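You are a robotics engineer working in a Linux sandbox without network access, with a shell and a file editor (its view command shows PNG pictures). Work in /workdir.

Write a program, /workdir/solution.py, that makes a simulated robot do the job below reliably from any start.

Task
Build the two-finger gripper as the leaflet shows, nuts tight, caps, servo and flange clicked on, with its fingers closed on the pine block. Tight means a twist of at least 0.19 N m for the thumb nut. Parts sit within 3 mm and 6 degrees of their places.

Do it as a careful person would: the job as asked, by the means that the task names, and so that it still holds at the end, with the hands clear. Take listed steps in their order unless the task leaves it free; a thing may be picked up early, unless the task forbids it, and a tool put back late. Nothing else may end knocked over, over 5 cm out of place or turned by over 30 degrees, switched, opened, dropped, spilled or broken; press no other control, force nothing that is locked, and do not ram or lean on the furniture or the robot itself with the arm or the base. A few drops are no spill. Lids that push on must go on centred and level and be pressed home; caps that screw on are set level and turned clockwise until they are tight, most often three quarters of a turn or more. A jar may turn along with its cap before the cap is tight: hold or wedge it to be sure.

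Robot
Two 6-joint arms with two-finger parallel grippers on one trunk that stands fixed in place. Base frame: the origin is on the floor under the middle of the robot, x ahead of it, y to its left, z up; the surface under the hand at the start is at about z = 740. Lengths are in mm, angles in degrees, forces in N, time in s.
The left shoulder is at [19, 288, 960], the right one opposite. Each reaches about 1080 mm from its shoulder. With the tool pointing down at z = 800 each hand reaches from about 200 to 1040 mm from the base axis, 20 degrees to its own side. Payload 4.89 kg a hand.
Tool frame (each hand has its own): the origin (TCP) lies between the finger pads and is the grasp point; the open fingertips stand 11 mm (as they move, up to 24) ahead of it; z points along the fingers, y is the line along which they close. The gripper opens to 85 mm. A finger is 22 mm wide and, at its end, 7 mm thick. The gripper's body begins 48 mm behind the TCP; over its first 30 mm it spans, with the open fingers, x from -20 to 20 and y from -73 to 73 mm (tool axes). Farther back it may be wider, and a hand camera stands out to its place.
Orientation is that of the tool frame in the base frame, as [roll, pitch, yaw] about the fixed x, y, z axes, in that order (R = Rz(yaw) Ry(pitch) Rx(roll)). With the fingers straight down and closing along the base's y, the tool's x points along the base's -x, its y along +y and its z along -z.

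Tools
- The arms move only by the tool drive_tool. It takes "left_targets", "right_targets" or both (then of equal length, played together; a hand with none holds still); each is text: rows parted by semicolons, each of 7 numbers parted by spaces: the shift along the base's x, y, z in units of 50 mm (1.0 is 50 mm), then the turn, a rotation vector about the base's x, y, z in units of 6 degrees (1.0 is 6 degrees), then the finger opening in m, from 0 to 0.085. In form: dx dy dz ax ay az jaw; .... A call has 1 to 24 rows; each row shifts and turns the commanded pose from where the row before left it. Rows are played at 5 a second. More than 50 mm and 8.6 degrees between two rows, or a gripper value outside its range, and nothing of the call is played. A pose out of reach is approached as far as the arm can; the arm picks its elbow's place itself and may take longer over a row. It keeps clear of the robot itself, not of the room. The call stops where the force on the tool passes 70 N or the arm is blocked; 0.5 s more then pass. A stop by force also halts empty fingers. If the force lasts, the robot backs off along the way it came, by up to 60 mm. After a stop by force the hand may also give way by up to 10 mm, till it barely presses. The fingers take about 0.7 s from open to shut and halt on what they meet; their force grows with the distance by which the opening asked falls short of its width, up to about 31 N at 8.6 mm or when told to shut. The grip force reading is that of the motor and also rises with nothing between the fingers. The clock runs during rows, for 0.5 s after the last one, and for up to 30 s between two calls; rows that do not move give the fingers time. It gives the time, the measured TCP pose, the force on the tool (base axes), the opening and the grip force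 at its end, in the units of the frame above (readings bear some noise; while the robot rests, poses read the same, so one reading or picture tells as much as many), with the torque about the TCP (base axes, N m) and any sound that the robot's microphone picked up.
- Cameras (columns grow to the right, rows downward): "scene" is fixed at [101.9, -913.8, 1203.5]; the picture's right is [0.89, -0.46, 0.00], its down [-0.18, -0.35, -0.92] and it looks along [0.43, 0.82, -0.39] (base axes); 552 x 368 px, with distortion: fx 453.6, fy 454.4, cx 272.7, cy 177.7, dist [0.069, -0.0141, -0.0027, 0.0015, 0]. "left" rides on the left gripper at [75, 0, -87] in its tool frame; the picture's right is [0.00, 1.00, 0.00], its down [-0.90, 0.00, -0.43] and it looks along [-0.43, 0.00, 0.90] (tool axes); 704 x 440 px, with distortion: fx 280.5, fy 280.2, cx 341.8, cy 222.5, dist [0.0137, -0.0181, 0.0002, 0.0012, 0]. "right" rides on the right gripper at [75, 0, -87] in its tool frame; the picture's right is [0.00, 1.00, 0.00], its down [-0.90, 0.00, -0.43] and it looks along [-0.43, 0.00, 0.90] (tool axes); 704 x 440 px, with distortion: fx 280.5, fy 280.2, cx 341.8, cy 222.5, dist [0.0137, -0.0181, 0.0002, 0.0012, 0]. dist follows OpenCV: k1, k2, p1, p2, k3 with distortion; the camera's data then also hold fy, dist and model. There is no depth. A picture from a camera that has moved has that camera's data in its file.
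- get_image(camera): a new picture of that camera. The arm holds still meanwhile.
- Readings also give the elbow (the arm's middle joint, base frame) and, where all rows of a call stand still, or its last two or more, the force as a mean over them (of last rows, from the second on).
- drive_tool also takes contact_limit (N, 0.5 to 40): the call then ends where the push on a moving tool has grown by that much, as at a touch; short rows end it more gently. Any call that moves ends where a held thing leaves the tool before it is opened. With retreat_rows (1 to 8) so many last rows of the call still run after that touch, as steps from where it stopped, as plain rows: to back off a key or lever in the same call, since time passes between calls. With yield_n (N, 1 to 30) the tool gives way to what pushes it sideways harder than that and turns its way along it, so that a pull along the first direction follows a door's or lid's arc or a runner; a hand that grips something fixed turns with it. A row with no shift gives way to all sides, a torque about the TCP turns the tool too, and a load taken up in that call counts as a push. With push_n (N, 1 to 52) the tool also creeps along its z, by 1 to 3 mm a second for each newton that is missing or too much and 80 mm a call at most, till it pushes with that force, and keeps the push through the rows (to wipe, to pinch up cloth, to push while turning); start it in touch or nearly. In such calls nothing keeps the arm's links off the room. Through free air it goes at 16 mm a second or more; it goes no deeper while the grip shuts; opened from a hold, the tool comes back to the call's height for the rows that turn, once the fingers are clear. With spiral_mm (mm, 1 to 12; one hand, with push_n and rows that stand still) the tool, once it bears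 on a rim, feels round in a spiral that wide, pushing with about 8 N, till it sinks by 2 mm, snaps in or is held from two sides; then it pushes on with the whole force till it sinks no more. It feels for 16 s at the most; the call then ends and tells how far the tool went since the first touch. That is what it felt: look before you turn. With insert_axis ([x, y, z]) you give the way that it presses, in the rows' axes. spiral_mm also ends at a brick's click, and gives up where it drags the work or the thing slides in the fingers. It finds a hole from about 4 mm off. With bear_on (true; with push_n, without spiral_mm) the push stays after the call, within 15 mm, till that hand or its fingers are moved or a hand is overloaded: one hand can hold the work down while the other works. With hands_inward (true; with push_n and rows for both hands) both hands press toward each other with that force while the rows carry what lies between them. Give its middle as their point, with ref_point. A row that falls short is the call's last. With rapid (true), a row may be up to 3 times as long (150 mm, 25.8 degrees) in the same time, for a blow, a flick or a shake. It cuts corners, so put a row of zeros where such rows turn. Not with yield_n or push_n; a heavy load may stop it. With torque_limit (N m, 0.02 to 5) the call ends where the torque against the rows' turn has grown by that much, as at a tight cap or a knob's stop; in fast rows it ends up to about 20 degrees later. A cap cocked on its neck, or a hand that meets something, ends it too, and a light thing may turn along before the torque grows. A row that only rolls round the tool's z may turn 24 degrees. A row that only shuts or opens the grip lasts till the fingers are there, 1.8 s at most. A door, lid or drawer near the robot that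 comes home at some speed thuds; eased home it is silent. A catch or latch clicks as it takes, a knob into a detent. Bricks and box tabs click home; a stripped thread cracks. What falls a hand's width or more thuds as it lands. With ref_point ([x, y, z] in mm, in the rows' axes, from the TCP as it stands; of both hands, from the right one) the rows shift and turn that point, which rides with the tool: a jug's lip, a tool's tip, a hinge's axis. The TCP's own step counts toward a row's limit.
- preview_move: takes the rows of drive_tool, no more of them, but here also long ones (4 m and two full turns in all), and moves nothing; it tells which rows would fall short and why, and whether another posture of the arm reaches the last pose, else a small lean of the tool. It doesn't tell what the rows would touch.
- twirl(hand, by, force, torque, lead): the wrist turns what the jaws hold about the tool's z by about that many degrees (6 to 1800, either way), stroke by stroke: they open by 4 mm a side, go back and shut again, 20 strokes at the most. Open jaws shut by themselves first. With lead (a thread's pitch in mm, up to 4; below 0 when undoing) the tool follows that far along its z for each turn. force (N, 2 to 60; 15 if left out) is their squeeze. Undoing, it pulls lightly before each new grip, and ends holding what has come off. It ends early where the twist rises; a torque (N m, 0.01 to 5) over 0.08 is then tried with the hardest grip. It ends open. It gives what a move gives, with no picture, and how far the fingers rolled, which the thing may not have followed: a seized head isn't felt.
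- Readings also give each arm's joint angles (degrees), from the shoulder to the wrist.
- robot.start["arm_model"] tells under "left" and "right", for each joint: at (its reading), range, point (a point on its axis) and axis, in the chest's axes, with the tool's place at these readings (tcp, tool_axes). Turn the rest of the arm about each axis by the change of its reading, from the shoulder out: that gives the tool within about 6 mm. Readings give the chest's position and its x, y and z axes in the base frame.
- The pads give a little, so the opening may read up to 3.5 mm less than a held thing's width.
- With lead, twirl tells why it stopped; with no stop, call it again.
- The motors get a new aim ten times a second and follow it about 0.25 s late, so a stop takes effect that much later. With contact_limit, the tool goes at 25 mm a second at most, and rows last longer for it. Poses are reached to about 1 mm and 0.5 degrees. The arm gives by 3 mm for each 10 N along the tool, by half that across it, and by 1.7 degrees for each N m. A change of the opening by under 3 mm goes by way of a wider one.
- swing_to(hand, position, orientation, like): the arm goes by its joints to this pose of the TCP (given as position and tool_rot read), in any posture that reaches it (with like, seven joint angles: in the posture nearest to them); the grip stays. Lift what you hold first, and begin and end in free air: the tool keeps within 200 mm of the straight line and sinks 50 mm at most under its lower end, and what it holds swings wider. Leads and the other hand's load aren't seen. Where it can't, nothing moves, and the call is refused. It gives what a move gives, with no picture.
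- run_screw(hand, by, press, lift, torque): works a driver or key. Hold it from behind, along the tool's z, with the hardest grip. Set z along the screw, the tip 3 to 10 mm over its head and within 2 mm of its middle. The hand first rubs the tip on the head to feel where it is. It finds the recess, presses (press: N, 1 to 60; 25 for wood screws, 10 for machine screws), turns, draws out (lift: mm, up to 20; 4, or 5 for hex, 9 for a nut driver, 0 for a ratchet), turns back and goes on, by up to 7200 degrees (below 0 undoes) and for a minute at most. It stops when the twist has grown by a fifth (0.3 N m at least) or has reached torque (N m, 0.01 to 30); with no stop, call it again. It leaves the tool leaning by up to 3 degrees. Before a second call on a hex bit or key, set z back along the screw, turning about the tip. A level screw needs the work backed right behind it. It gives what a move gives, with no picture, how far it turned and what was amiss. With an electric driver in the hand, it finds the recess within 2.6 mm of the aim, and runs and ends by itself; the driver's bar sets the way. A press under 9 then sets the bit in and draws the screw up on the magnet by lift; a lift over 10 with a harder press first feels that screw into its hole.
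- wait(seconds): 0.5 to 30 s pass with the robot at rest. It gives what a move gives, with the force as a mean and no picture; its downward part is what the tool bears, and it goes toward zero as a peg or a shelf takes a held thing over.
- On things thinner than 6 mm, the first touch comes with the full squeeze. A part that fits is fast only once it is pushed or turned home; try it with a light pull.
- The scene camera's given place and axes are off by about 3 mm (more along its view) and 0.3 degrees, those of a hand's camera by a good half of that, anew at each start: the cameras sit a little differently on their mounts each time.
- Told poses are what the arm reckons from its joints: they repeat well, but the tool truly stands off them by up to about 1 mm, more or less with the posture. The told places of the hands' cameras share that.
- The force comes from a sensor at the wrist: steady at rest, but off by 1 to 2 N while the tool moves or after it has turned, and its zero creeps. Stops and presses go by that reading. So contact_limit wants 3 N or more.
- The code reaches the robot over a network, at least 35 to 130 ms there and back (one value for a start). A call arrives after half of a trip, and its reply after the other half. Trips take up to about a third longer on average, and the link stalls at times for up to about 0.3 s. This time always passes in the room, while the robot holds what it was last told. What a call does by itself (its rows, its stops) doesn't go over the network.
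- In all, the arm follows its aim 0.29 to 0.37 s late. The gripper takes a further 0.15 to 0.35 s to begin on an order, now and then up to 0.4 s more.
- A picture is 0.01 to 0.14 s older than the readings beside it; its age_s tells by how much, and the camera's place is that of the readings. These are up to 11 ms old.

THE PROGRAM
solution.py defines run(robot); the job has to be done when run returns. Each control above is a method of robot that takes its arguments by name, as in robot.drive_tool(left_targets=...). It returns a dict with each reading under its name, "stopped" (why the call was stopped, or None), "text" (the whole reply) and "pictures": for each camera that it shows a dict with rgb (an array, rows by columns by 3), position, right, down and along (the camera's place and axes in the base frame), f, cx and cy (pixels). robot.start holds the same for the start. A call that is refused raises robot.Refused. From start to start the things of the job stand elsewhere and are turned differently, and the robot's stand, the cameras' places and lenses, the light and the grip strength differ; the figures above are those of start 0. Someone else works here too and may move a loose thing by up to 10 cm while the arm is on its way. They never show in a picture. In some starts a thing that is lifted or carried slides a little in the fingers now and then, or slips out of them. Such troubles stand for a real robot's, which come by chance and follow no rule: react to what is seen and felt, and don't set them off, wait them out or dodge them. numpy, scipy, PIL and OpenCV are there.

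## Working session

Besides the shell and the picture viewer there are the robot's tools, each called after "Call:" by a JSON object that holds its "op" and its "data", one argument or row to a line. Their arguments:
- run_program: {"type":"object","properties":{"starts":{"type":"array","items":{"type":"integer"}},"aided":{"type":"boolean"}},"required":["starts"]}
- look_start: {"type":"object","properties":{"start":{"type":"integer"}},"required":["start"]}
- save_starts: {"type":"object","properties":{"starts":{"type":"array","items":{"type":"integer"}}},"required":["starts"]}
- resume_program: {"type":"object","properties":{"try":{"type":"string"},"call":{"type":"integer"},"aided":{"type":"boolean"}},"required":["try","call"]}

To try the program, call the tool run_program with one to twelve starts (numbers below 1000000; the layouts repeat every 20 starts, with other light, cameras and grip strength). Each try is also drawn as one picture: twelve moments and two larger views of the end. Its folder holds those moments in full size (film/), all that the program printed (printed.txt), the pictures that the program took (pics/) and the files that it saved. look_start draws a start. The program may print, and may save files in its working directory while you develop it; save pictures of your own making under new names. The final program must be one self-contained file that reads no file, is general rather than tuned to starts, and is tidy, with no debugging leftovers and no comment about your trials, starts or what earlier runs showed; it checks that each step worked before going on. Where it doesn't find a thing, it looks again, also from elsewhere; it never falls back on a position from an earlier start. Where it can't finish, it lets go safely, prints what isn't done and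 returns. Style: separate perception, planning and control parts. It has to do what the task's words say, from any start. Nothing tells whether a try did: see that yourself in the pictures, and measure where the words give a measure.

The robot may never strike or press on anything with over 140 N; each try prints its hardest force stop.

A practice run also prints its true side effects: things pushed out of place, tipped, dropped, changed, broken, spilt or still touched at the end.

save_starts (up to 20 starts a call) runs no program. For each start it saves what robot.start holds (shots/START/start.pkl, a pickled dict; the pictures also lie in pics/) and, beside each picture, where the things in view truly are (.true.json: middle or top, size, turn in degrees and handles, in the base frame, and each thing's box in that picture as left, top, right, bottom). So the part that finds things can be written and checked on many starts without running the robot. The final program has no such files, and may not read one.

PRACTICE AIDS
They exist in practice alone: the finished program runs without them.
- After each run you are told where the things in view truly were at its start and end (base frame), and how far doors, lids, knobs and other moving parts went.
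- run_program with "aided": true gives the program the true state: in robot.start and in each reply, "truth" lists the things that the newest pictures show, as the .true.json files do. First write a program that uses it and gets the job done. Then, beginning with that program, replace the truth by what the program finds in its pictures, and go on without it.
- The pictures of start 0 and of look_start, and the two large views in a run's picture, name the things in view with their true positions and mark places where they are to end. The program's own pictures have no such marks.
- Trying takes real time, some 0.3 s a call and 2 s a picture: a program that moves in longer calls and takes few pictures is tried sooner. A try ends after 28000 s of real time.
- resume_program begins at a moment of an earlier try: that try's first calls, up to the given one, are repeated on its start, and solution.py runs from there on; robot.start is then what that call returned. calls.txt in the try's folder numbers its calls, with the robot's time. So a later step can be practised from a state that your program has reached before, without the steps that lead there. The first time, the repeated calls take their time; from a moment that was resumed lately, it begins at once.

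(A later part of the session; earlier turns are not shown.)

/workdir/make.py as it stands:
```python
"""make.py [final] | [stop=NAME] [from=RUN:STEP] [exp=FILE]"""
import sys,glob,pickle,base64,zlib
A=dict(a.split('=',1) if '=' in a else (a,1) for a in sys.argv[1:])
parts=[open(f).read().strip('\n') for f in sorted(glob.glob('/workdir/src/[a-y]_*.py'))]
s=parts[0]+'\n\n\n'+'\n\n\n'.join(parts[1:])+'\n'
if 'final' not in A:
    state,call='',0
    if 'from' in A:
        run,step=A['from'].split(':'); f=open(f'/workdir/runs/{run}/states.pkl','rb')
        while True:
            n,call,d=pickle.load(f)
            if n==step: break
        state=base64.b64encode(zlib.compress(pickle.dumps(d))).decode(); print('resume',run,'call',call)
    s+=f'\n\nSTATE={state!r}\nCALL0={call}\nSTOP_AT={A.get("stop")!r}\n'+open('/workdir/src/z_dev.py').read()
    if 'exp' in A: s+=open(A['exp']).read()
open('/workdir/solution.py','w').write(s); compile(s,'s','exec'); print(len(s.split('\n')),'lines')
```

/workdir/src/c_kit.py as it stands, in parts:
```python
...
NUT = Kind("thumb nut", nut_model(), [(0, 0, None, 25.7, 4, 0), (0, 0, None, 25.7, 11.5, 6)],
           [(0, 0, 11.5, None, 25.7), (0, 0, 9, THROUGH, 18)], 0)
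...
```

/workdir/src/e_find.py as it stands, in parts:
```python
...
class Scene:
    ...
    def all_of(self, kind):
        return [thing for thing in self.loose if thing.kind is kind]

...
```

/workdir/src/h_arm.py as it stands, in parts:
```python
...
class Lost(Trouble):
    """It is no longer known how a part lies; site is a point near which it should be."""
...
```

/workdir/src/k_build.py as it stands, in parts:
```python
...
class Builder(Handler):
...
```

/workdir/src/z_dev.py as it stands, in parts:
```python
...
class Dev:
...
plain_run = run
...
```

```bash
cd /workdir && cat src/k_build.py src/h_arm.py
```

```text
# ======================================================================================
# Control: the job
# ======================================================================================

class Builder(Handler):
    TRIES = 14
    SEATED, ENGAGED = 1.5, 4.5
    NUT_LEAD, NUT_TORQUE, NUT_LEAST_TURN = 1.25, 0.26, 720.0

    # ---------------------------------------------------------------- mounting a part

    def line_up(self, step, spin):
        """Looks at the held part and the bed; gives the hand's pose that seats the part."""
        arm, scene, load = self.arm, self.scene, self.arm.load
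        view = arm.look()
        held, support = follow_held(view, load.kind, load.held)
        if support < 0.33 or tilt_of(held) > 9:
            raise load.shifted()
        load.held = held
        in_hand = [(load.kind.model, view.hand @ held)]
        bed = fit_bed(view, scene, in_hand)[0]
        for name in step.rests_on:
            scene.mounted[name].pose = fit_mounted(view, scene, bed, name, in_hand)[0]
        return bed @ step.seat(scene.mounted) @ pose(yaw=spin) @ inverse(held)

    def insert(self, step, goal):
        """Lowers the held part onto its seat, or a nut onto its thread; tells whether it got there."""
        arm, snaps = self.arm, self.link.snaps

        def gap():
            return arm.pose[2, 3] - goal[2, 3]

        def home(within):
            return self.link.snaps > snaps if step.finish == "click" else gap() < within

        above = raised(goal, step.lead_in + 3)
        arm.go(above)
        arm.settle(above, UP, carry(arm.load.held, step.kind.model.bores), 0.45)
        arm.lower(gap() + 4, 7, 2)
        for force in {"drop": (15,), "click": (15, 23), "screw": ()}[step.finish]:
            if not home(self.SEATED):
                arm.lower(max(gap(), 0) + 0.4 * force, force, 1.5)
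                arm.relax()
        return home(step.lead_in + 1 if step.finish == "screw" else self.ENGAGED)

    def is_tight(self, width):
        """Tries the nut between the open jaws with the full grip."""
        arm = self.arm
        if arm.reach.wrist_turn(arm.pose) < -120:
            arm.go(arm.aim @ pose(yaw=45))
        unloaded, tight = arm.torque, False
        if arm.grip(width):
            missing = max(0.05, self.NUT_TORQUE - (arm.torque - unloaded))
            tight = not arm.play(straight(arm.aim, arm.aim @ pose(yaw=-20), 1, 1), torque_limit=missing)
        arm.set_jaw(width + RELEASE)
        return tight

    def screw_down(self, step):
        """Turns the nut till it is tight; tells whether it ran down the thread first, else undoes it."""
        arm, width = self.arm, self.arm.load.width
        arm.relax()
        start, turned, stops = arm.pose[2, 3], 0.0, 0
        for _ in range(6):
            rolled, resisted = arm.twirl(1800, self.NUT_TORQUE, self.NUT_LEAD)
            turned, stops = turned + rolled, stops + resisted
            tight = resisted and (self.is_tight(width) or stops > 1)
            if tight:
                break
            if start - arm.pose[2, 3] > step.lead_in:
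                arm.lift(start - arm.pose[2, 3] - step.lead_in + 2)
        cocked = tight and turned < self.NUT_LEAST_TURN
        if cocked:
            arm.twirl(-1800, 2 * self.NUT_TORQUE, -self.NUT_LEAD)
            arm.set_jaw(width + RELEASE)
        self.draw_back()
        return tight and not cocked

    def mount(self, step):
        arm, scene, load, snaps = self.arm, self.scene, self.arm.load, self.link.snaps
        seat = scene.bed @ step.seat(scene.mounted)
        spin = best_spin(arm.reach, step, seat, load.held, load.width, nearby(scene.obstacles(), seat[:2, 3], 260))[1]
        goal = seat @ pose(yaw=spin) @ inverse(load.held)
        self.travel(raised(goal, step.lead_in + 20))
        for _ in range(3):
            arm.go(raised(goal, step.lead_in + 8), 5, contact_limit=12)
            if step.peek:
                arm.feel(step.peek * goal[:3, 0], 8)
            goal = self.line_up(step, spin)
            if self.insert(step, goal):
                break
        else:
            arm.go(raised(goal, step.lead_in + 20), 5, contact_limit=20)
            raise Trouble(f"the {step.name} doesn't go home")
        part = Thing(step.kind, step.seat(scene.mounted) @ pose(yaw=spin))
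        if step.finish == "screw":
            holds = self.screw_down(step)
        else:
            self.let_go()
            holds = step.finish == "drop" or self.link.snaps > snaps
        scene.mounted[step.name] = part
        view = self.look_from(raised(goal, 55))
        part.pose, support = fit_mounted(view, scene, fit_bed(view, scene)[0], step.name)
        if not holds or step.finish == "drop" and support < 0.42:
            del scene.mounted[step.name]
            raise Lost(step.kind, carry(seat, step.kind.model.middle), "doesn't sit right")

    # ---------------------------------------------------------------- putting things right

    def look_at_links(self):
        scene = self.scene
        for colour, side in SIDES:
            if not swinging_links(scene.mounted, colour):
                continue
            over = scene.bed @ pose(50, side * 65, 110)
            _, hand, goal = min(((reach.stretch(H) + abs(reach.wrist_turn(H)) / 60, hand, H)
                                 for hand, reach in self.reaches.items() for yaw in (-135, -90, -45)
                                 for H in [over @ pose(yaw=side * yaw) @ pose(20)] if reach.allows(H)),
                                key=lambda option: option[0])
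            self.use(hand)
            view = self.look_from(goal)
            bed = fit_bed(view, scene)[0]
            for links in swinging_links(scene.mounted, colour):
                mounted_at = functools.partial(swung, scene.mounted, links)
                angles = [yaw_of(scene.mounted[links[0]].pose), *range(0, side * 91, side * 5)]
                names = links + carried_by(scene.mounted, links)
                scene.mounted = mounted_at(fit_swing(view, bed, mounted_at, names, angles))

    def straighten_links(self):
        """Swings links that were knocked round back by their pins."""
        for attempt in range(8):
            self.look_at_links()
            wrong = link_out_of_line(self.scene.mounted, 0.15 * attempt)
            if wrong is None:
                return
            side, width, path = pin_grip(self.scene, self.reaches, *wrong)
            arm = self.use(side)
            if self.grip_at(path[0], width, 4):
                if arm.play(path[1:], contact_limit=12):
                    arm.settle(path[-1], UP, [(0, 0, -20)], 0.5)
                arm.set_jaw(width + RELEASE)
                self.draw_back()
        raise Trouble("the links can't be brought into line")

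    def lies_in_place(self, step):
        """Counts a part that needs no fastening as mounted if it has come to lie on its seat."""
        scene = self.scene
        for thing in scene.all_of(step.kind) if step.finish == "drop" else ():
            T = inverse(scene.bed) @ thing.pose
            if step.is_seated(T, scene.mounted):
                scene.loose.remove(thing)
                scene.mounted[step.name] = Thing(step.kind, pose(*T[:2, 3], step.seat(scene.mounted)[2, 3], yaw_of(T)))
                return True
        return False

    def do(self, step):
        """Mounts one part, and puts right whatever goes wrong on the way."""
        scene, planner = self.scene, PickPlanner(self.scene, self.reaches, step)
        disturbed, last = False, None
        for _ in range(self.TRIES):
            try:
                self.clear_up(planner)
                done = step.name in scene.mounted or self.lies_in_place(step)
                if disturbed and not any(map(scene.is_over_bed, scene.loose)):
                    self.straighten_links()
                    disturbed = False
                if done:
                    return
                pick = self.approach(step.kind, planner)
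                self.take(pick, planner)
                if pick.direct:
                    self.mount(step)
                    return
            except DeadEnd:
                raise
            except Trouble as trouble:
                disturbed, last = True, trouble
                if isinstance(trouble, Lost):
                    self.lost.append(trouble)
        raise DeadEnd(last or f"the {step.name} can't be taken so that it can be mounted")

    # ---------------------------------------------------------------- closing the fingers

    def push(self, points, side, yaw):
        """Takes the side of the shut jaws through points of the bed's frame, from outside inward."""
        arm, scene = self.arm, self.scene
        arm.jaw = 0.0
        path = [scene.bed @ pose(x, y + side * FINGER_SIZES[0][0], z + tip_reach(0), yaw) for x, y, z in points]
        back = backed_off(path[0], hand_boxes(0, 0), scene.obstacles())
        self.travel(back)
        if arm.go(path[0], 5, contact_limit=5):
            arm.play(path[1:], contact_limit=8)
            arm.go(path[0], 5)
        arm.go(back, 20)

    def inspect_finger(self, colour, side, yaw):
        """Looks down along the block's side; gives the link's angle and the pad's gap."""
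        scene = self.scene
        view = self.look_from(scene.bed @ pose(115, side * 36, 125, yaw) @ pose(75))
        bed = fit_bed(view, scene)[0]
        for name, changes in ((f"{colour} gear link", [pose(yaw=side * turn) for turn in range(-4, 17, 4)]),
                              ("pine block", [pose()]),
                              (f"{colour} pad", [pose(y=y) for y in range(-8, 9, 2)])):
            scene.mounted[name].pose = fit_mounted(view, scene, bed, name, (), changes)[0]
        return side * yaw_of(scene.mounted[f"{colour} gear link"].pose), pad_gap(scene.mounted, colour)

    def close_fingers(self):
        """Swings the links shut by their caps, then lays both pads against the block."""
        scene = self.scene
        _, hand, yaw = min((reach.stretch(H) + abs(reach.wrist_turn(H)) / 30, hand, yaw)
                           for hand, reach in self.reaches.items() for yaw in (90, -90)
                           for H in [scene.bed @ pose(100, 0, 60, yaw)])
        self.use(hand)
        for colour, side in SIDES:
            self.push(cap_push(scene.mounted, colour, side), side, yaw)
            for other, sense in SIDES:
                scene.mounted = swung(scene.mounted, *swinging_links(scene.mounted, other), sense * (SHUT_ANGLE + 1))
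        seen_shut = 0
        for turn, (colour, side) in enumerate(SIDES * 6):
            angle, gap = self.inspect_finger(colour, side, yaw)
            seen_shut += 1
            if angle > SHUT_ANGLE + 2 + 0.2 * turn:
                seen_shut = 0
                self.push(cap_push(scene.mounted, colour, side), side, yaw)
            elif gap > 0.6 + 0.1 * turn:
                seen_shut = 0
                self.push(pad_push(scene.mounted, colour, side), side, yaw)
            if seen_shut == 2:
                return
        raise Trouble("the fingers aren't closed on the block")

    # ---------------------------------------------------------------- the whole

    def build(self, steps):
        for step in steps:
            self.do(step)

    def withdraw(self):
        """Leaves what the hand still holds on the table and takes both hands clear."""
        if self.arm.load:
            step = next(step for step in leaflet_steps() if step.kind is self.arm.load.kind)
            self.put_down(PickPlanner(self.scene, self.reaches, step))
        for arm in self.arms.values():
            self.park(arm)


def twice(action):
    try:
        action()
    except Trouble:
        action()


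def run(robot):
    builder = Builder(robot)
    try:
        twice(builder.prepare)
        builder.build(leaflet_steps())
        twice(builder.close_fingers)
    except Trouble as trouble:
        mounted = builder.scene.mounted if builder.scene else {}
        left = [f"mounting the {step.name}" for step in leaflet_steps() if step.name not in mounted]
        print(f"Stopped: {trouble}. Not done: {', '.join(left + ['closing the fingers'])}.")
    try:
        if builder.scene:
            twice(builder.withdraw)
    except Trouble as trouble:
        print(f"The hands aren't clear: {trouble}.")
# ======================================================================================
# Control: one arm
# ======================================================================================

class Trouble(Exception):
    """Something didn't work as planned."""


class DeadEnd(Trouble):
    """A trouble that another try wouldn't mend."""


class Lost(Trouble):
    """It is no longer known how a part lies; site is a point near which it should be."""

    def __init__(self, kind, site, what):
        super().__init__(f"the {kind.name} {what}")
        self.kind, self.site = kind, np.array(site[:3], float)


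class Link:
    """The robot, its newest readings, and the count of parts that it has heard snap on."""

    def __init__(self, robot):
        self.robot, self.readings, self.snaps = robot, robot.start, 0

    def call(self, name, **arguments):
        try:
            reply = getattr(self.robot, name)(**arguments)
        except self.robot.Refused as refusal:
            raise Trouble(f"{name} was refused: {refusal}") from refusal
        if "left_position" in reply:
            self.readings = reply
        heard = str(reply.get("heard"))
        self.snaps += heard.count("snap") + heard.count("click") - heard.count("pop")
        return reply


class Load:
    """A part in the jaws; held is its pose in the hand's frame, sag how much lower it may hang."""

    def __init__(self, kind, width, held):
        self.kind, self.width, self.held, self.sag = kind, width, held, 0.0

    def shifted(self):
        self.sag = 25.0
        return Trouble(f"the {self.kind.name} has shifted in the jaws")


def camera_axes(picture):
    u, _, vt = np.linalg.svd(np.column_stack([picture["right"], picture["down"], picture["along"]]))
    return u @ vt


def straight(start, goal, step, turn_step=8.0):
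    """Poses in even steps from just after the start to the goal."""
    shift, turn = goal[:3, 3] - start[:3, 3], turn_of(goal @ inverse(start))
    count = max(1, math.ceil(max(np.linalg.norm(shift) / step, np.linalg.norm(turn) / turn_step)))
    poses = [twist(turn=turn * k / count) @ start for k in range(1, count + 1)]
    for k, T in enumerate(poses, 1):
        T[:3, 3] = start[:3, 3] + shift * k / count
    return poses


class Arm:
    """Moves one hand. aim is the commanded pose; offset takes the arm's readings to the scene's frame."""

    def __init__(self, link, side):
        self.link, self.side = link, side
        start = link.readings
        self.reach = Reach(np.add(start["chest position"], start["arm_model"][side]["point"][0]))
        self.offset = np.zeros(3)
        self.aim, self.jaw = self.pose, min(self.opening, WIDE_OPEN)
        picture = start["pictures"][side]
        self.mount = twist(camera_axes(picture).T @ (picture["position"] - self.pose[:3, 3]))
        self.tint = self.load = None

    @property
    def pose(self):
        T = twist(self.link.readings[self.side + "_position"] + self.offset)
        T[:3, :3] = Rotation.from_euler("xyz", self.link.readings[self.side + "_tool_rot"], degrees=True).as_matrix()
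        return T @ TOOL_TO_HAND

    @property
    def opening(self):
        return float(self.link.readings[self.side + "_opening"])

    @property
    def torque(self):
        """The torque on the hand about the vertical."""
        return float(self.link.readings[self.side + "_moment"][2])

    @property
    def boxes(self):
        """Boxes that hold the hand, with its load, while the jaws go to the opening asked."""
        if self.load:
            return with_load(hand_boxes(self.opening, self.opening), self.load.kind, self.load.held, self.load.sag)
        return hand_boxes(min(self.jaw, self.opening), min(max(self.jaw, self.opening), WIDE_OPEN))

    def look(self):
        picture = self.link.call("get_image", camera=self.side)["pictures"][self.side]
        wrist = twist(self.pose[:3, 3])
        wrist[:3, :3] = camera_axes(picture)
        view = View(picture, wrist @ self.mount, self.pose, self.opening)
        if self.tint is not None:
            view.sort_paints(self.tint)
        return view

    def _rows(self, chain):
        rows = [[*(b[:3, 3] - a[:3, 3]) / 50, *turn_of(b @ inverse(a)) / 6, self.jaw / 1000]
                for a, b in zip(chain, chain[1:])]
        return {self.side + "_targets": "; ".join(" ".join(f"{value:.5f}" for value in row) for row in rows)}

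    def can_pass(self, poses):
        """Whether the hand can go through these poses without the arm meeting the robot or a joint's end."""
        return "fall short" not in self.link.call("preview_move", **self._rows([self.aim, *poses]))["text"]

    def play(self, poses, **options):
        """Plays one row for each pose; tells whether the hand got to the last one."""
        for first in range(0, len(poses), 24):
            chain = [self.aim] + poses[first:first + 24]
            stopped = self.link.call("drive_tool", **self._rows(chain), **options)["stopped"]
            self.aim = chain[-1]
            if stopped and "contact_limit" in options:
                self.aim = self._got_to(chain)
            elif stopped or "push_n" in options or not (options or self.is_at(self.aim, 4)):
                self.aim = self.pose
            self._check_load(poses[:first + 24])
            if self.aim is not chain[-1]:
                return False
        return True

    def is_at(self, goal, distance):
        return (np.linalg.norm(goal[:3, 3] - self.pose[:3, 3]) < distance
                and np.linalg.norm(turn_of(goal @ inverse(self.pose))) < 0.6 * distance)

    def _got_to(self, chain):
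        """The commanded pose after a touch: on the rows' line, as far along as the hand got."""
        line = [T for a, b in zip(chain, chain[1:]) for T in straight(a, b, 0.2, 0.2)]
        here = self.pose[:3, 3]
        nearest = min([chain[0]] + line, key=lambda T: np.linalg.norm(T[:3, 3] - here))
        return nearest if np.linalg.norm(nearest[:3, 3] - here) < 3 else self.pose

    def _check_load(self, poses):
        """Checks the opening against the load's width; a part is missed a few rows after it has left the jaws."""
        load = self.load
        if load and self.opening < self.jaw + 2:
            self.load = None
            row = int(np.argmin([np.linalg.norm(T[:3, 3] - self.pose[:3, 3]) for T in poses]))
            raise Lost(load.kind, carry(poses[max(0, row - 3)] @ load.held, load.kind.model.middle), "has slipped")
        if load and not load.sag and not self._spans(load.width):
            raise load.shifted()

    def _spans(self, width):
        return max(width - 4.5, 3) < self.opening < width + 2

    def go(self, goal, step=45.0, **options):
        return self.play(straight(self.aim, goal, step), **options)

    def follow(self, path, goal, step):
        """Goes up to a path, along it and down to the goal."""
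        across = [path[0]]
        for T, after in zip(path[1:], path[2:]):
            if len(straight(across[-1], after, step + 3, 8.4)) > 1:
                across += straight(across[-1], T, step + 3, 8.4)
        across += straight(across[-1], path[-1], step + 3, 8.4)
        rise = straight(self.aim, path[0], step) if path[0][2, 3] > self.aim[2, 3] + 3 else []
        return self.play(rise + across + path[-1:] + straight(path[-1], goal, step))

    def feel(self, shift, limit=5.0, step=5.0):
        """Shifts the hand; tells whether it got there without a push of more than the limit."""
        return self.go(twist(shift) @ self.aim, step, contact_limit=limit)

    def lower(self, distance, limit=5.0, step=5.0):
        return self.feel((0, 0, -distance), limit, step)

    def lift(self, distance, step=20.0):
        return self.go(raised(self.aim, distance), step)

    def get_free(self):
        """Takes a hand that the robot's body or the other arm hems in toward the open table, and up."""
        for x, y in ((60, 0), (45, 45), (0, 60), (45, -45), (0, -60), (-60, 0)):
            aside = twist((x, self.reach.side * y, 15)) @ self.aim
            if self.can_pass([aside, raised(aside, 90)]):
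                self.go(aside, 5, contact_limit=8)
                self.lift(90)
                return

    def settle(self, goal, axis, keys, tolerance):
        """Corrects the commanded pose till these points of the hand's frame are on the goal, seen along an axis."""
        for attempt in range(7):
            misses = carry(goal, keys) - carry(self.pose, keys)
            turn = turn_of(goal @ inverse(self.pose))
            miss = max(np.linalg.norm(np.cross(misses, axis), axis=1).max(), 0.6 * np.linalg.norm(turn))
            if miss < tolerance * (1 + 0.12 * attempt):
                break
            gain, shift = 0.6 if attempt else 0.8, goal[:3, 3] - self.pose[:3, 3]
            aim = twist(turn=gain * turn) @ self.aim
            aim[:3, 3] = self.aim[:3, 3] + gain * (shift - (shift @ axis) * axis)
            self.go(aim)
        self.aim = self.pose

    def relax(self):
        """Takes the push off whatever the hand bears down on."""
        lag = self.pose[2, 3] - self.aim[2, 3]
        if lag > 1.3:
            self.lift(lag, 3)

    def set_jaw(self, opening):
        self.load, self.jaw = None, min(max(opening, 0.0), WIDE_OPEN)
        self.play([self.aim])

    def grip(self, width):
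        """Shuts the jaws with their full force; tells whether they hold something that wide."""
        self.jaw = max(0.0, width - 12)
        self.play([self.aim] * 3)
        return self._spans(width)

    def twirl(self, by, torque, lead):
        """Turns what stands between the jaws, stroke by stroke; tells how far, and whether it met the torque."""
        self.load = None
        reply = self.link.call("twirl", hand=self.side, by=by, force=15, torque=torque, lead=lead)
        self.aim, self.jaw = self.pose, min(self.opening, WIDE_OPEN)
        rolled = re.search(r"fingers rolled: (-?[\d.]+)", reply["text"])
        return float(rolled[1]) if rolled else 0.0, bool(reply["stopped"])
```

```bash
cd /workdir && python make.py from=023_start50:"front thumb nut"; cat src/z_dev.py | head -60
```

```text
resume 023_start50 call 195
2596 lines
# ---- development tail (not part of the final program)
import pickle, time, traceback, base64, zlib, sys
np.set_printoptions(precision=2, suppress=True, linewidth=220)
class Dev:
    f = None; views = []; calls = CALL0; step = ''; b = None; t0 = time.time()
def dlog(*a):
    if Dev.f is None: Dev.f = open('trace.txt', 'w')
    print(*a, file=Dev.f, flush=True)
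def six(T): return np.append(T[:3, 3], turn_of(T))
def dump_state(b):
    s = b.scene
    return dict(arm=b.arm.side, load=b.arm.load and {**b.arm.load.__dict__, 'kind': b.arm.load.kind.name},
                arms={k: {x: y for x, y in a.__dict__.items() if x not in ('link', 'reach', 'load')} for k, a in b.arms.items()},
                extra={k: v for k, v in b.__dict__.items() if k not in ('link', 'arms', 'arm', 'scene', 'load', 'lost')},
                scene=s and {**s.__dict__, 'loose': [{**t.__dict__, 'kind': t.kind.name} for t in s.loose],
                             'mounted': {n: {**t.__dict__, 'kind': t.kind.name} for n, t in s.mounted.items()}})
def _obj(cls, d):
    o = cls.__new__(cls); o.__dict__.update(d)
    if 'kind' in d: o.kind = {k.name: k for k in KINDS}[d['kind']]
    return o
def load_scene(d):
    s = _obj(Scene, d); s.loose = [_obj(Thing, t) for t in s.loose]; s.mounted = {n: _obj(Thing, t) for n, t in s.mounted.items()}
    return s
class Tap:
    def __init__(s, robot): s.robot = robot; s.start = robot.start; s.Refused = robot.Refused
    def __getattr__(s, name):
        def call(**k):
            r = getattr(s.robot, name)(**k); Dev.calls += 1
            if name == 'get_image':
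                Dev.pic = r['pictures'][k['camera']]; return r
            if name == 'preview_move':
                if 'fall short' in r['text']: dlog('  ', Dev.calls, 'PREVIEW', r['text'][:150], 'has readings' if 'left_position' in r else '')
                return r
            h = k.get('hand') or ('left' if 'left_targets' in k else 'right' if 'right_targets' in k else Dev.b.arm.side)
            o = {a: b for a, b in k.items() if 'targets' not in a and a != 'hand'}; cmd = ''
            if h + '_targets' in k:
                rows = np.array([x.split() for x in k[h + '_targets'].split(';')], float)
                cmd = f"n{len(rows)} d{rows[:, :3].sum(0) * 50} w{rows[:, 3:6].sum(0) * 6} j{rows[-1, 6] * 1000:.1f}"
            if h + '_position' not in r:
                dlog('  ', Dev.calls, name, r.get('text')); return r
            known = [x for x in r if x.startswith(('left_', 'right_', 'chest')) or x in ('text', 'time_s', 'stopped', 'pictures', 'truth')]
            more = {x: r[x] for x in r if x not in known}
            txt = [l for l in r['text'].split('\n') if not l.startswith(('left_', 'right_', 'chest', 'time_s')) and 'joints allow' not in l]
            T = twist(r[h + '_position']); T[:3, :3] = Rotation.from_euler('xyz', r[h + '_tool_rot'], degrees=True).as_matrix(); T = T @ TOOL_TO_HAND
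            dlog('  ', Dev.calls, f"t{r['time_s']}", h[0], name if name != 'drive_tool' else '', cmd, o or '', '->', T[:3, 3], f"y{yaw_of(T):.1f}", 'F', r[h + '_ft_force'],
                 'M', r[h + '_moment'], 'o', r[h + '_opening'], r[h + '_gripper_force'], 'STOP' if r['stopped'] else '', ' | '.join(txt).replace('the commanded pose now lies on the row\'s line, as far along as the tool got', ''))
            return r
        return call
def wrap_fn(owner, name, show):
    g = owner[name] if isinstance(owner, dict) else getattr(owner, name)
    def h(*a, **k):
        r = g(*a, **k); show(r, *a, **k); return r
    if isinstance(owner, dict): owner[name] = h
    else: setattr(owner, name, h)
def _look(v, arm):
    p = {k: Dev.pic[k] for k in ('f', 'fy', 'cx', 'cy', 'dist')}
    p.update(png=cv2.imencode('.png', v.rgb)[1].tobytes(), place=v.place, hand=v.hand, opening=v.opening, side=arm.side, step=Dev.step, call=Dev.calls, state=dump_state(Dev.b),
             caller=[sys._getframe(k).f_code.co_name for k in (2, 3, 4, 5)])
    with open('views.pkl', 'ab') as f: pickle.dump(p, f)
    dlog('  ', Dev.calls, 'LOOK', len(Dev.views), p['caller']); Dev.views.append(0)
```

Call:
{"op": "resume_program", "data": {
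  "try": "023_start50",
  "call": 195
}}

```text
start 50: the program ran to its end; ended at 1352 s after 386 calls; force stops 0; side effects: none; picture: runs/024_start50/film.png
truly, at the start (base frame, mm): blue gear link middle [615.0, 294.0, 754.0], turned -102.0 degrees; plain link middle [328.0, 253.0, 754.0], turned 8.0 degrees; blue finger middle [314.0, 72.0, 756.0], turned 93.0 degrees; finger pad middle [640.0, 384.0, 752.0], turned -135.0 degrees; red gear link middle [533.0, -284.0, 754.0], turned 161.0 degrees; plain link middle [349.0, -372.0, 754.0], turned -36.0 degrees; red finger middle [427.0, -293.0, 756.0], turned 87.0 degrees; finger pad middle [323.0, -231.0, 752.0], turned 102.0 degrees; drive pinion middle [369.0, 80.0, 752.0], turned -18.0 degrees; gear cover middle [492.0, 589.0, 747.0], turned -23.0 degrees; pine block middle [591.0, -452.0, 786.0], turned -104.0 degrees; pivot cap middle [576.0, 388.0, 748.0], turned -67.0 degrees; pivot cap middle [631.0, 54.0, 748.0], turned 34.0 degrees; thumb nut middle [347.0, -82.0, 749.0], turned -66.0 degrees; pivot cap middle [274.0, -48.0, 748.0], turned -80.0 degrees; pivot cap middle [632.0, -96.0, 748.0], turned -86.0 degrees
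truly, at the end (base frame, mm): blue gear link middle [529.0, 74.0, 770.0], turned -58.0 degrees; plain link middle [469.0, 29.0, 770.0], turned -120.0 degrees; blue finger middle [542.0, -11.0, 782.0], turned -91.0 degrees; finger pad middle [533.0, -55.0, 788.0], turned 89.0 degrees; red gear link middle [462.0, 74.0, 770.0], turned -121.0 degrees; plain link middle [522.0, 30.0, 770.0], turned -58.0 degrees; red finger middle [450.0, -12.0, 782.0], turned -89.0 degrees; finger pad middle [458.0, -56.0, 788.0], turned 90.0 degrees; gear cover middle [495.0, 102.0, 774.0], turned -90.0 degrees; pine block middle [496.0, -75.0, 796.0], turned -90.0 degrees; pivot cap middle [456.0, 5.0, 784.0], turned -84.0 degrees; pivot cap middle [548.0, 43.0, 784.0], turned 11.0 degrees; thumb nut middle [495.0, 32.0, 783.0], turned -73.0 degrees; pivot cap middle [443.0, 42.0, 784.0], turned 6.0 degrees; pivot cap middle [536.0, 6.0, 784.0], turned -33.0 degrees
calls 581 step end real 1560
```

```bash
cd /workdir && grep -E "TROUBLE|hunt |pick |STEP|twirl" runs/024_start50/trace.txt | cut -c1-150 | head -40; echo; cat tmp/hunts.txt; pgrep -fc t22.py
```

```text
STEP front thumb nut call 195 real 507 cpu 1
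 pick left [346.72 -82.01 747.82] yaw -45 tilt 0 cost 2.4 gap 6 pinch [0. 0. 4.] -45 
 pick left [346.79 -81.62 747.82] yaw -45 tilt 0 cost 0.9 gap 6 pinch [0. 0. 4.] -45 
TROUBLE 205 the thumb nut has slipped
 hunt thumb nut site [439.58 -10.77] -> [411.64 -32.97 758.  ] bed [122.6  -83.68  19.18] tilt 4 low 9.6 grade 0.83
 pick left [411.64 -32.97 758.  ] yaw -179 tilt 12 cost 30.7 gap 6 pinch [-0.86 -0.36  4.56] 23 RELAY
 pick left [411.64 -32.97 758.  ] yaw -179 tilt 12 cost 30.2 gap 6 pinch [-0.86 -0.36  4.56] 23 RELAY
TROUBLE 232 the thumb nut was put down
 hunt thumb nut site [ 510.16 -210.01] -> [ 508.96 -209.76  747.43] bed [299.49  13.45   8.61] tilt 2 low -0.6 grade 0.90
 pick right [ 508.96 -209.76  747.82] yaw 7 tilt 0 cost 2.9 gap 6 pinch [0. 0. 4.] 165 
 pick right [ 508.65 -209.51  747.82] yaw 7 tilt 0 cost 0.4 gap 6 pinch [0. 0. 4.] 165 
   270 t733.3 r twirl  {'by': 1800, 'force': 15, 'torque': 0.26, 'lead': 1.25} -> [494.8  31.6 805.8] y-119.9 F [1.3, 5.6, 1.8] M [-0.57, 0.11, 0.07] 
   271 t797.1 r twirl  {'by': 1800, 'force': 15, 'torque': 0.26, 'lead': 1.25} -> [494.7  31.6 802.8] y-119.5 F [1.5, 5.4, 1.8] M [-0.54, 0.11, 0.07] 
   272 t833.9 r twirl  {'by': 1800, 'force': 15, 'torque': 0.26, 'lead': 1.25} -> [495.2  32.  801.7] y40.3 F [-0.4, -0.5, -0.5] M [0.07, -0.03, -0.01
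STEP flange call 278 real 993 cpu 34
 pick right [ 488.47 -404.93  764.82] yaw 61 tilt 0 cost 4.2 gap 6 pinch [2.5 0.  6. ] 180 
 pick right [ 488.27 -403.56  764.82] yaw 61 tilt 0 cost 0.6 gap 6 pinch [2.5 0.  6. ] 180 
STEP servo call 302 real 1038 cpu 36
 pick left [471.23 291.51 759.57] yaw 60 tilt 0 cost 3.9 gap 6 pinch [ 9.5  0.  14. ] 0 
 pick left [471.87 292.14 759.57] yaw 60 tilt 0 cost 0.9 gap 6 pinch [ 9.5  0.  14. ] 0 
STEP red finger call 327 real 1082 cpu 37
 pick right [ 426.75 -292.71  754.82] yaw 87 tilt 0 cost 17.1 gap 6 pinch [98.6 13.9 13. ] 0 
 pick right [ 426.56 -292.46  754.82] yaw 87 tilt 0 cost 13.5 gap 6 pinch [98.6 13.9 13. ] 0 
STEP blue finger call 354 real 1131 cpu 39
 pick left [313.63  71.66 754.82] yaw 93 tilt 0 cost 17.7 gap 6 pinch [ 98.6 -13.9  13. ] 0 
 pick left [313.93  71.99 754.82] yaw 93 tilt 0 cost 12.7 gap 6 pinch [ 98.6 -13.9  13. ] 0 
TROUBLE 365 the blue finger has slipped
 hunt blue finger site [280.5    1.27] -> [285.52  12.73 754.82] bed [  76.77 -209.76   16.  ] tilt 1 low -0.2 grade 0.98
 pick left [285.52  12.73 754.82] yaw 57 tilt 0 cost 17.3 gap 6 pinch [ 98.6 -13.9  13. ] 0 
 pick left [285.58  12.91 754.82] yaw 57 tilt 0 cost 12.7 gap 6 pinch [ 98.6 -13.9  13. ] 0 
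STEP rear red cap call 400 real 1240 cpu 57
 pick left [274.4  -48.62 746.57] yaw -105 tilt 0 cost 4.3 gap 6 pinch [0. 0. 3.] -105 
 pick left [274.05 -49.32 746.57] yaw -105 tilt 0 cost 2.9 gap 6 pinch [0. 0. 3.] -105 
STEP front red cap call 422 real 1278 cpu 60
 pick left [576.13 387.49 746.57] yaw 15 tilt 0 cost 5.9 gap 6 pinch [0. 0. 3.] 15 
 pick left [576.5  387.76 746.57] yaw 15 tilt 0 cost 4.1 gap 6 pinch [0. 0. 3.] 15 
STEP rear blue cap call 446 real 1323 cpu 62
 pick left [630.88  52.37 746.57] yaw 0 tilt 0 cost 9.0 gap 6 pinch [0. 0. 3.] 0 
 pick left [631.26  53.43 746.57] yaw 0 tilt 0 cost 8.0 gap 6 pinch [0. 0. 3.] 0 
STEP front blue cap call 464 real 1354 cpu 63

4 0 drive pinion old t37 l19.4 g0.32 | new d4 t24 l17.6 g0.37 14s
4 11 flange old t51 l-4.2 g-0.03 | new d15 t131 l-0.8 g-0.04 16s
4 12 flange old t15 l0.6 g0.13 | new d146 t20 l-1.7 g-0.08 16s
4 13 flange old t88 l6.0 g0.05 | new d106 t68 l-2.1 g0.02 16s
4 16 flange old t52 l0.3 g0.05 | new d25 t133 l-2.1 g-0.07 17s
4 20 red finger old t94 l-2.6 g0.01 | new d240 t84 l0.4 g0.08 17s
4 22 red finger old t39 l9.0 g0.33 | new d82 t162 l1.8 g0.15 19s
019_start5 25 done
4 23 red finger old t153 l46.6 g0.35 | new d21 t132 l65.5 g0.14 17s
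4 24 red finger old t92 l23.7 g-0.2 | new d164 t155 l-0.8 g0.09 16s
4 25 red finger old t145 l8.7 g0.23 | new d18 t77 l1.1 g0.13 16s
4 27 red finger old t45 l3.0 g0.34 | new d70 t161 l0.7 g0.14 17s
6 5 thumb nut old t100 l-2.8 g0.27 | new d10 t2 l-0.9 g0.48 17s
4 28 red finger old t153 l49.3 g0.27 | new d6 t162 l53.7 g0.15 17s
4 29 red finger old t118 l14.1 g0.27 | new d371 t92 l-0.9 g-0.13 17s
4 30 red finger old t26 l20.3 g0.3 | new d9 t36 l5.4 g0.13 16s
4 31 red finger old t121 l97.4 g-0.3 | new d82 t131 l47.5 g-0.00 17s
4 33 blue finger old t88 l36.2 g0.51 | new d3 t72 l34.0 g0.48 16s
019_start6 12 done
4 35 blue finger old t75 l34.1 g0.45 | new d5 t75 l32.0 g0.44 18s
019_start4 35 done
020_start22 4 done
8 5 thumb nut old t10 l-4.4 g0.84 | new d4 t177 l0.4 g0.81 11s
020_start29 1 done
8 6 thumb nut old t4 l-5.2 g0.79 | new d5 t179 l-0.1 g0.76 12s
020_start30 1 done
8 10 thumb nut old t4 l-5.4 g0.79 | new d5 t179 l-0.5 g0.76 18s
019_start8 8 done
020_start33 1 done
020_start31 3 done
020_start34 2 done
020_start36 1 done
020_start37 3 done
020_start38 1 done
020_start35 6 done
020_start39 2 done
021_start40 3 done
021_start42 1 done
021_start41 3 done
021_start47 2 done
021_start43 3 done
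021_start50 4 done
023_start43 2 done
021_start54 7 done
023_start52 1 done
023_start51 2 done
023_start55 1 done
023_start57 1 done
023_start53 4 done
023_start58 2 done
023_start59 1 done
023_start60 2 done
023_start70 4 done
0
```

```bash
cd /workdir && sed -n 60,120p src/z_dev.py; cat exp3.py; sed -n 203,210p runs/023_start50/calls.txt | cut -c1-150
```

```text
    dlog('  ', Dev.calls, 'LOOK', len(Dev.views), p['caller']); Dev.views.append(0)
def hook():
    G = globals()
    wrap_fn(Arm, 'look', _look)
    wrap_fn(G, 'calibrate', lambda r, *a: dlog('CAL', six(r[0]), six(r[1]), f'{r[2]:.2f}'))
    wrap_fn(G, 'fit_bed', lambda r, v, s, *a: dlog(' bed', six(inverse(pose(*v.hand[:2, 3], s.level)) @ r[0] @ inverse(s.bed) @ pose(*v.hand[:2, 3], s.level)), f'{r[1]:.2f}'))
    wrap_fn(G, 'fit_mounted', lambda r, v, s, b, n, *a, **k: dlog(' mounted', n, r[0][:3, 3], f'{yaw_of(r[0]):.2f}', 'was', s.mounted[n].pose[:3, 3], f'{yaw_of(s.mounted[n].pose):.2f}', f'{r[1]:.2f}'))
    show_held = lambda tag, r, v, h: dlog(tag, six(pose(z=tip_reach(v.opening) - 4) @ r[0] @ inverse(h) @ pose(z=4 - tip_reach(v.opening))), f'{r[1]:.2f}')
    wrap_fn(G, 'fit_held', lambda r, v, k, h, *a, **kw: a or show_held(' held', r, v, h))
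    wrap_fn(G, 'follow_held', lambda r, v, k, h: show_held(' followed', r, v, h))
    wrap_fn(G, 'fit_swing', lambda r, v, b, m, n, a: dlog(' swing', n[0], len(n), f'{a[0]:.1f} -> {r:.1f}'))
    wrap_fn(Hunt, 'best', lambda r, h: dlog(' hunt', h.kind.name, 'site', h.site, '->', r[1].middle, 'bed', carry(inverse(Dev.b.scene.bed), r[1].middle), f'tilt {tilt_of(r[1].pose):.0f} low {lowest_point(r[1].pose, h.kind) - h.level:.1f} grade {r[0]:.2f}'))
    wrap_fn(Handler, 'choose', lambda r, *a, **k: r and dlog(' pick', r.side, r.thing.middle, f'yaw {yaw_of(r.hand):.0f} tilt {tilt_of(r.hand):.0f} cost {r.cost:.1f} gap {r.gap} pinch', r.grasp.pinch[:3, 3], f'{yaw_of(r.grasp.pinch):.0f}', '' if r.direct else 'RELAY'))
    wrap_fn(Arm, 'settle', lambda r, arm, goal, *a, **k: dlog(' settled', (goal - arm.pose)[:3, 3], turn_of(goal @ inverse(arm.pose))))
    wrap_fn(Builder, 'line_up', lambda r, b, *a, **k: dlog(' goal', r[:3, 3] - b.arm.offset, f'{yaw_of(r):.2f} tilt {tilt_of(r):.2f}'))
    wrap_fn(Builder, 'inspect_finger', lambda r, b, c, *a: dlog(' finger', c, np.array(r)))
    init = Trouble.__init__
    def tinit(self, *a): dlog('TROUBLE', Dev.calls, *a); init(self, *a)
    Trouble.__init__ = tinit
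    build = Builder.build
    def stepwise(self, steps):
        for step in steps:
            if step.name in self.scene.mounted: continue
            Dev.step = step.name
            with open('states.pkl', 'ab') as f: pickle.dump((step.name, Dev.calls, dump_state(self)), f)
            if step.name == STOP_AT: raise SystemExit
            dlog('STEP', step.name, 'call', Dev.calls, f'real {time.time() - Dev.t0:.0f} cpu {time.process_time():.0f}')
            build(self, [step])
        Dev.step = 'end'
        with open('states.pkl', 'ab') as f: pickle.dump(('end', Dev.calls, dump_state(self)), f)
        dlog('STEP end call', Dev.calls)
    Builder.build = stepwise
    binit = Builder.__init__
    def newinit(self, robot):
        Dev.b = self
        if not STATE: return binit(self, robot)
        d = pickle.loads(zlib.decompress(base64.b64decode(STATE)))
        self.link = Link(robot); self.arms = {}; self.lost = []
        for k, a in d['arms'].items():
            self.arms[k] = _obj(Arm, a); self.arms[k].load = None; self.arms[k].link = self.link; self.arms[k].reach = Reach((60, 420 if k == 'left' else -420))
        self.arm = self.arms[d['arm']]; self.scene = load_scene(d['scene']); self.arm.load = d['load'] and _obj(Load, d['load']); self.__dict__.update(d['extra'])
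        Builder.prepare = lambda self: None
    Builder.__init__ = newinit
plain_run = run
def run(robot):
    hook()
    try: (EXPERIMENT or plain_run)(Tap(robot))
    except SystemExit: pass
    except Exception:
        dlog(traceback.format_exc()); print(traceback.format_exc()[-900:])
    print('calls', Dev.calls, 'step', Dev.step, f'real {time.time() - Dev.t0:.0f}')
EXPERIMENT = None

def EXPERIMENT(robot):
    rng = np.random.default_rng(int(abs(robot.start['right_position'][0] * 10 + robot.start['left_position'][1] * 1000)) % 99991 + SEED)
    orig = Arm.play; done = set()
    def play(self, poses, **o):
        b = Dev.b; load = self.load
        if load and not o and len(poses) > 4 and Dev.step not in done and sys._getframe(3).f_code.co_name == 'mount':
            done.add(Dev.step)
            ks = [k for k, T in enumerate(poses[:-1]) if (abs(carry(inverse(b.scene.bed) @ T @ load.held, load.kind.model.middle)[:2] - (40, 0)) < (190, 88)).all()]
            if ks and rng.random() < CHANCE:
                k = max(1, int(rng.choice(ks)) - 2); jaw = self.jaw
                dlog('DROP', Dev.step, carry(inverse(b.scene.bed) @ poses[min(k + 2, len(poses) - 1)] @ load.held, load.kind.model.middle))
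                orig(self, poses[:k]); self.load = None; self.jaw = min(85, load.width + 7)
                orig(self, poses[k:k + 2]); orig(self, [self.aim] * 2); orig(self, [raised(self.aim, 6)]); self.jaw = jaw; orig(self, [self.aim] * 4); self.load = load
                self._check_load(poses[:k + 5])
                return False
        return orig(self, poses, **o)
    Arm.play = play
    plain_run(robot)
SEED, CHANCE = 0, 0.4
203 514.5 s get_image
204 515.9 s drive_tool
205 519.1 s drive_tool
206 520.3 s drive_tool
207 521.3 s drive_tool
208 524.2 s drive_tool
209 524.4 s get_image
210 528.0 s drive_tool
```

```bash
cd /workdir && cat > exp4.py <<'E'

def EXPERIMENT(robot):
    Dev.calls = 205
    do = Builder.do
    def first(self, step):
        Builder.do = do
        self.arm = self.arms['left']
        for a in self.arms.values(): a.aim = a.pose; a.jaw = min(a.opening, 85)
        for t in self.scene.all_of(NUT): self.scene.loose.remove(t)
        self.lost.append(Lost(NUT, (430.4, -17.86, 760), 'slipped'))
        do(self, step)
    Builder.do = first
    plain_run(robot)
E
python make.py from=023_start50:"front thumb nut" exp=exp4.py stop=flange
```

```text
resume 023_start50 call 195
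2609 lines
```

Call:
{"op": "resume_program", "data": {
  "try": "023_start50",
  "call": 205
}}

```text
start 50: the program ran to its end; ended at 1251 s after 329 calls; force stops 0; side effects: none; picture: runs/025_start50/film.png
truly, at the start (base frame, mm): blue gear link middle [615.0, 294.0, 754.0], turned -102.0 degrees; plain link middle [328.0, 253.0, 754.0], turned 8.0 degrees; blue finger middle [314.0, 72.0, 756.0], turned 93.0 degrees; finger pad middle [640.0, 384.0, 752.0], turned -135.0 degrees; red gear link middle [533.0, -284.0, 754.0], turned 161.0 degrees; plain link middle [349.0, -372.0, 754.0], turned -36.0 degrees; red finger middle [427.0, -293.0, 756.0], turned 87.0 degrees; finger pad middle [323.0, -231.0, 752.0], turned 102.0 degrees; drive pinion middle [369.0, 80.0, 752.0], turned -18.0 degrees; gear cover middle [492.0, 589.0, 747.0], turned -23.0 degrees; pine block middle [591.0, -452.0, 786.0], turned -104.0 degrees; pivot cap middle [576.0, 388.0, 748.0], turned -67.0 degrees; pivot cap middle [631.0, 54.0, 748.0], turned 34.0 degrees; thumb nut middle [347.0, -82.0, 749.0], turned -66.0 degrees; pivot cap middle [274.0, -48.0, 748.0], turned -80.0 degrees; pivot cap middle [632.0, -96.0, 748.0], turned -86.0 degrees
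truly, at the end (base frame, mm): blue gear link middle [531.0, 77.0, 770.0], turned -47.0 degrees; plain link middle [465.0, 33.0, 770.0], turned -132.0 degrees; blue finger middle [314.0, 72.0, 756.0], turned 93.0 degrees; finger pad middle [640.0, 384.0, 752.0], turned -135.0 degrees; red gear link middle [459.0, 76.0, 770.0], turned -132.0 degrees; plain link middle [526.0, 33.0, 770.0], turned -48.0 degrees; red finger middle [427.0, -293.0, 756.0], turned 87.0 degrees; finger pad middle [323.0, -231.0, 752.0], turned 102.0 degrees; drive pinion middle [507.0, 127.0, 768.0], turned 44.0 degrees; gear cover middle [495.0, 102.0, 774.0], turned -90.0 degrees; pine block middle [591.0, -452.0, 786.0], turned -104.0 degrees; pivot cap middle [576.0, 388.0, 748.0], turned -67.0 degrees; pivot cap middle [631.0, 54.0, 748.0], turned 34.0 degrees; thumb nut middle [495.0, 32.0, 791.0], turned -44.0 degrees; pivot cap middle [274.0, -48.0, 748.0], turned -80.0 degrees; pivot cap middle [632.0, -96.0, 748.0], turned -86.0 degrees
Stopped: the thumb nut couldn't be taken. Not done: mounting the front thumb nut, mounting the flange, mounting the servo, mounting the red finger, mounting the blue finger, mounting the rear red cap, mounting the front red cap, mounting the rear blue cap, mounting the front blue cap, mounting the red pad, mounting the blue pad, mounting the pine block, closing the fingers.
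calls 534 step front thumb nut real 840
```

```bash
cd /workdir && grep -vE "LOOK|^ bed|swing" runs/025_start50/trace.txt | grep -E "TROUBLE|hunt |pick |STEP|twirl|held|followed|goal|mounted" | cut -c1-175 | head -70
```

```text
STEP front thumb nut call 205 real 14 cpu 0
TROUBLE 205 the thumb nut slipped
 hunt thumb nut site [430.4  -17.86] -> [495.45  31.32 790.05] bed [58.4   0.19 51.23] tilt 2 low 41.9 grade 0.76
 hunt thumb nut site [495.45  31.32] -> [495.34  31.63 789.6 ] bed [58.09  0.08 50.79] tilt 1 low 41.7 grade 0.87
 pick left [495.34  31.63 789.6 ] yaw -155 tilt 1 cost 26.3 gap 6 pinch [-0.   0.   4.5] 176 RELAY
 pick left [495.34  31.63 789.6 ] yaw -155 tilt 1 cost 26.1 gap 6 pinch [-0.   0.   4.5] 176 RELAY
 held [ 0.2   0.02  0.02 -0.   -0.09 -0.  ] 0.79
TROUBLE 235 the thumb nut couldn't be taken
 hunt thumb nut site [495.34  31.63] -> [495.3   31.7  789.54] bed [58.02  0.05 50.73] tilt 0 low 41.7 grade 0.86
 pick left [495.3   31.7  789.54] yaw -108 tilt 0 cost 26.9 gap 6 pinch [-0.  -0.   4.5] -133 RELAY
 pick left [495.3   31.7  789.54] yaw -108 tilt 0 cost 26.1 gap 6 pinch [-0.  -0.   4.5] -133 RELAY
 held [ 0.33 -0.03  0.06  0.01 -0.21 -0.  ] 0.74
TROUBLE 257 the thumb nut couldn't be taken
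 hunt thumb nut site [495.3  31.7] -> [495.37  31.69 789.52] bed [58.03  0.12 50.71] tilt 0 low 41.7 grade 0.86
 pick left [495.37  31.69 789.52] yaw -78 tilt 0 cost 27.4 gap 6 pinch [-0.01  0.02  4.5 ] -67 RELAY
 pick left [495.37  31.69 789.52] yaw -78 tilt 0 cost 26.1 gap 6 pinch [-0.01  0.02  4.5 ] -67 RELAY
 held [ 0.44  0.02  0.07  0.   -0.26  0.  ] 0.75
TROUBLE 280 the thumb nut couldn't be taken
 hunt thumb nut site [495.37  31.69] -> [495.29  31.64 789.49] bed [58.08  0.04 50.68] tilt 1 low 41.6 grade 0.86
 pick left [495.29  31.64 789.49] yaw -55 tilt 0 cost 27.8 gap 6 pinch [-0.06  0.06  4.5 ] -48 RELAY
 pick left [495.29  31.64 789.49] yaw -55 tilt 0 cost 26.2 gap 6 pinch [-0.06  0.06  4.5 ] -48 RELAY
 held [-0.   -0.04  0.02 -0.   -0.21 -0.  ] 0.75
TROUBLE 303 the thumb nut couldn't be taken
 hunt thumb nut site [495.29  31.64] -> [495.39  31.68 789.54] bed [58.03  0.14 50.73] tilt 1 low 41.6 grade 0.88
 pick left [495.39  31.68 789.54] yaw -26 tilt 0 cost 28.2 gap 6 pinch [-0.03  0.08  4.5 ] -68 RELAY
 pick left [495.39  31.68 789.54] yaw -26 tilt 0 cost 26.1 gap 6 pinch [-0.03  0.08  4.5 ] -68 RELAY
 held [-0.04  0.05 -0.01 -0.01 -0.03 -0.  ] 0.78
TROUBLE 325 the thumb nut couldn't be taken
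 hunt thumb nut site [495.39  31.68] -> [495.21  31.68 789.56] bed [58.03 -0.05 50.75] tilt 1 low 41.7 grade 0.86
 pick left [495.21  31.68 789.56] yaw -131 tilt 1 cost 26.6 gap 6 pinch [-0.03  0.01  4.5 ] -14 RELAY
 pick left [495.21  31.68 789.56] yaw -131 tilt 1 cost 26.3 gap 6 pinch [-0.03  0.01  4.5 ] -14 RELAY
 held [ 0.01 -0.01  0.02  0.01 -0.19  0.  ] 0.74
TROUBLE 348 the thumb nut couldn't be taken
 hunt thumb nut site [495.21  31.68] -> [495.36  31.65 789.56] bed [58.07  0.1  50.75] tilt 1 low 41.7 grade 0.86
 pick left [495.36  31.65 789.56] yaw -168 tilt 22 cost 28.4 gap 6 pinch [ 2.34 -1.1   5.  ] 155 RELAY
 pick left [495.36  31.65 789.56] yaw -168 tilt 22 cost 28.2 gap 6 pinch [ 2.34 -1.1   5.  ] 155 RELAY
 held [-0.09  0.09  0.02 -0.01 -0.1   0.  ] 0.74
TROUBLE 370 the thumb nut couldn't be taken
 hunt thumb nut site [495.36  31.65] -> [495.38  31.69 789.51] bed [58.03  0.13 50.7 ] tilt 1 low 41.6 grade 0.85
 pick left [495.38  31.69 789.51] yaw 179 tilt 1 cost 26.7 gap 6 pinch [-0.03  0.02  4.5 ] 141 RELAY
 pick left [495.38  31.69 789.51] yaw 179 tilt 1 cost 26.1 gap 6 pinch [-0.03  0.02  4.5 ] 141 RELAY
 held [ 0.12  0.02  0.01 -0.01 -0.12  0.  ] 0.80
TROUBLE 394 the thumb nut couldn't be taken
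 hunt thumb nut site [495.38  31.69] -> [495.36  31.69 789.52] bed [58.02  0.1  50.7 ] tilt 1 low 41.6 grade 0.86
 pick left [495.36  31.69 789.52] yaw -110 tilt 22 cost 28.7 gap 6 pinch [-0.91 -2.5   5.03] -110 RELAY
 pick left [495.36  31.69 789.52] yaw -110 tilt 22 cost 28.3 gap 6 pinch [-0.91 -2.5   5.03] -110 RELAY
 held [ 1.13  0.08  0.06  0.    0.55 -0.  ] 0.68
TROUBLE 417 the thumb nut couldn't be taken
 hunt thumb nut site [495.36  31.69] -> [495.32  31.64 789.63] bed [58.08  0.06 50.81] tilt 1 low 41.7 grade 0.86
 pick left [495.32  31.64 789.63] yaw 168 tilt 22 cost 28.9 gap 6 pinch [ 2.64 -0.27  5.02] 174 RELAY
 pick left [495.32  31.64 789.63] yaw 168 tilt 22 cost 28.3 gap 6 pinch [ 2.64 -0.27  5.02] 174 RELAY
 held [-0.05 -0.01 -0.02  0.   -0.02 -0.  ] 0.76
TROUBLE 440 the thumb nut couldn't be taken
 hunt thumb nut site [495.32  31.64] -> [495.29  31.67 789.54] bed [58.05  0.04 50.72] tilt 0 low 41.7 grade 0.85
 pick left [495.29  31.67 789.54] yaw -66 tilt 22 cost 29.4 gap 6 pinch [ 1.5  -2.11  5.  ] -55 RELAY
 pick left [495.29  31.67 789.54] yaw -66 tilt 22 cost 28.1 gap 6 pinch [ 1.5  -2.11  5.  ] -55 RELAY
 held [ 0.92 -0.07  0.02  0.    0.43 -0.  ] 0.64
TROUBLE 464 the thumb nut couldn't be taken
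 hunt thumb nut site [495.29  31.67] -> [495.35  31.77 789.52] bed [57.95  0.1  50.7 ] tilt 0 low 41.6 grade 0.86
 pick left [495.35  31.77 789.52] yaw -134 tilt 22 cost 29.6 gap 6 pinch [-1.59 -2.14  5.03] -127 RELAY
 pick left [495.35  31.77 789.52] yaw -134 tilt 22 cost 29.6 gap 6 pinch [-1.59 -2.14  5.03] -127 RELAY
 held [ 0.85 -0.01 -0.   -0.    0.72  0.  ] 0.70
TROUBLE 486 the thumb nut couldn't be taken
 hunt thumb nut site [495.35  31.77] -> [495.22  31.65 789.53] bed [58.07 -0.04 50.71] tilt 0 low 41.7 grade 0.85
 pick left [495.22  31.65 789.53] yaw -139 tilt 22 cost 29.2 gap 6 pinch [1.67 2.07 5.02] -129 RELAY
 pick left [495.22  31.65 789.53] yaw -139 tilt 22 cost 28.9 gap 6 pinch [1.67 2.07 5.02] -129 RELAY
 held [-0.36 -0.01 -0.01  0.   -0.09  0.  ] 0.73
TROUBLE 509 the thumb nut couldn't be taken
 hunt thumb nut site [495.22  31.65] -> [495.32  31.68 789.57] bed [58.03  0.07 50.76] tilt 0 low 41.7 grade 0.86
 pick left [495.32  31.68 789.57] yaw -147 tilt 0 cost 29.7 gap 6 pinch [ 0.   0.  11.5] -177 RELAY
```

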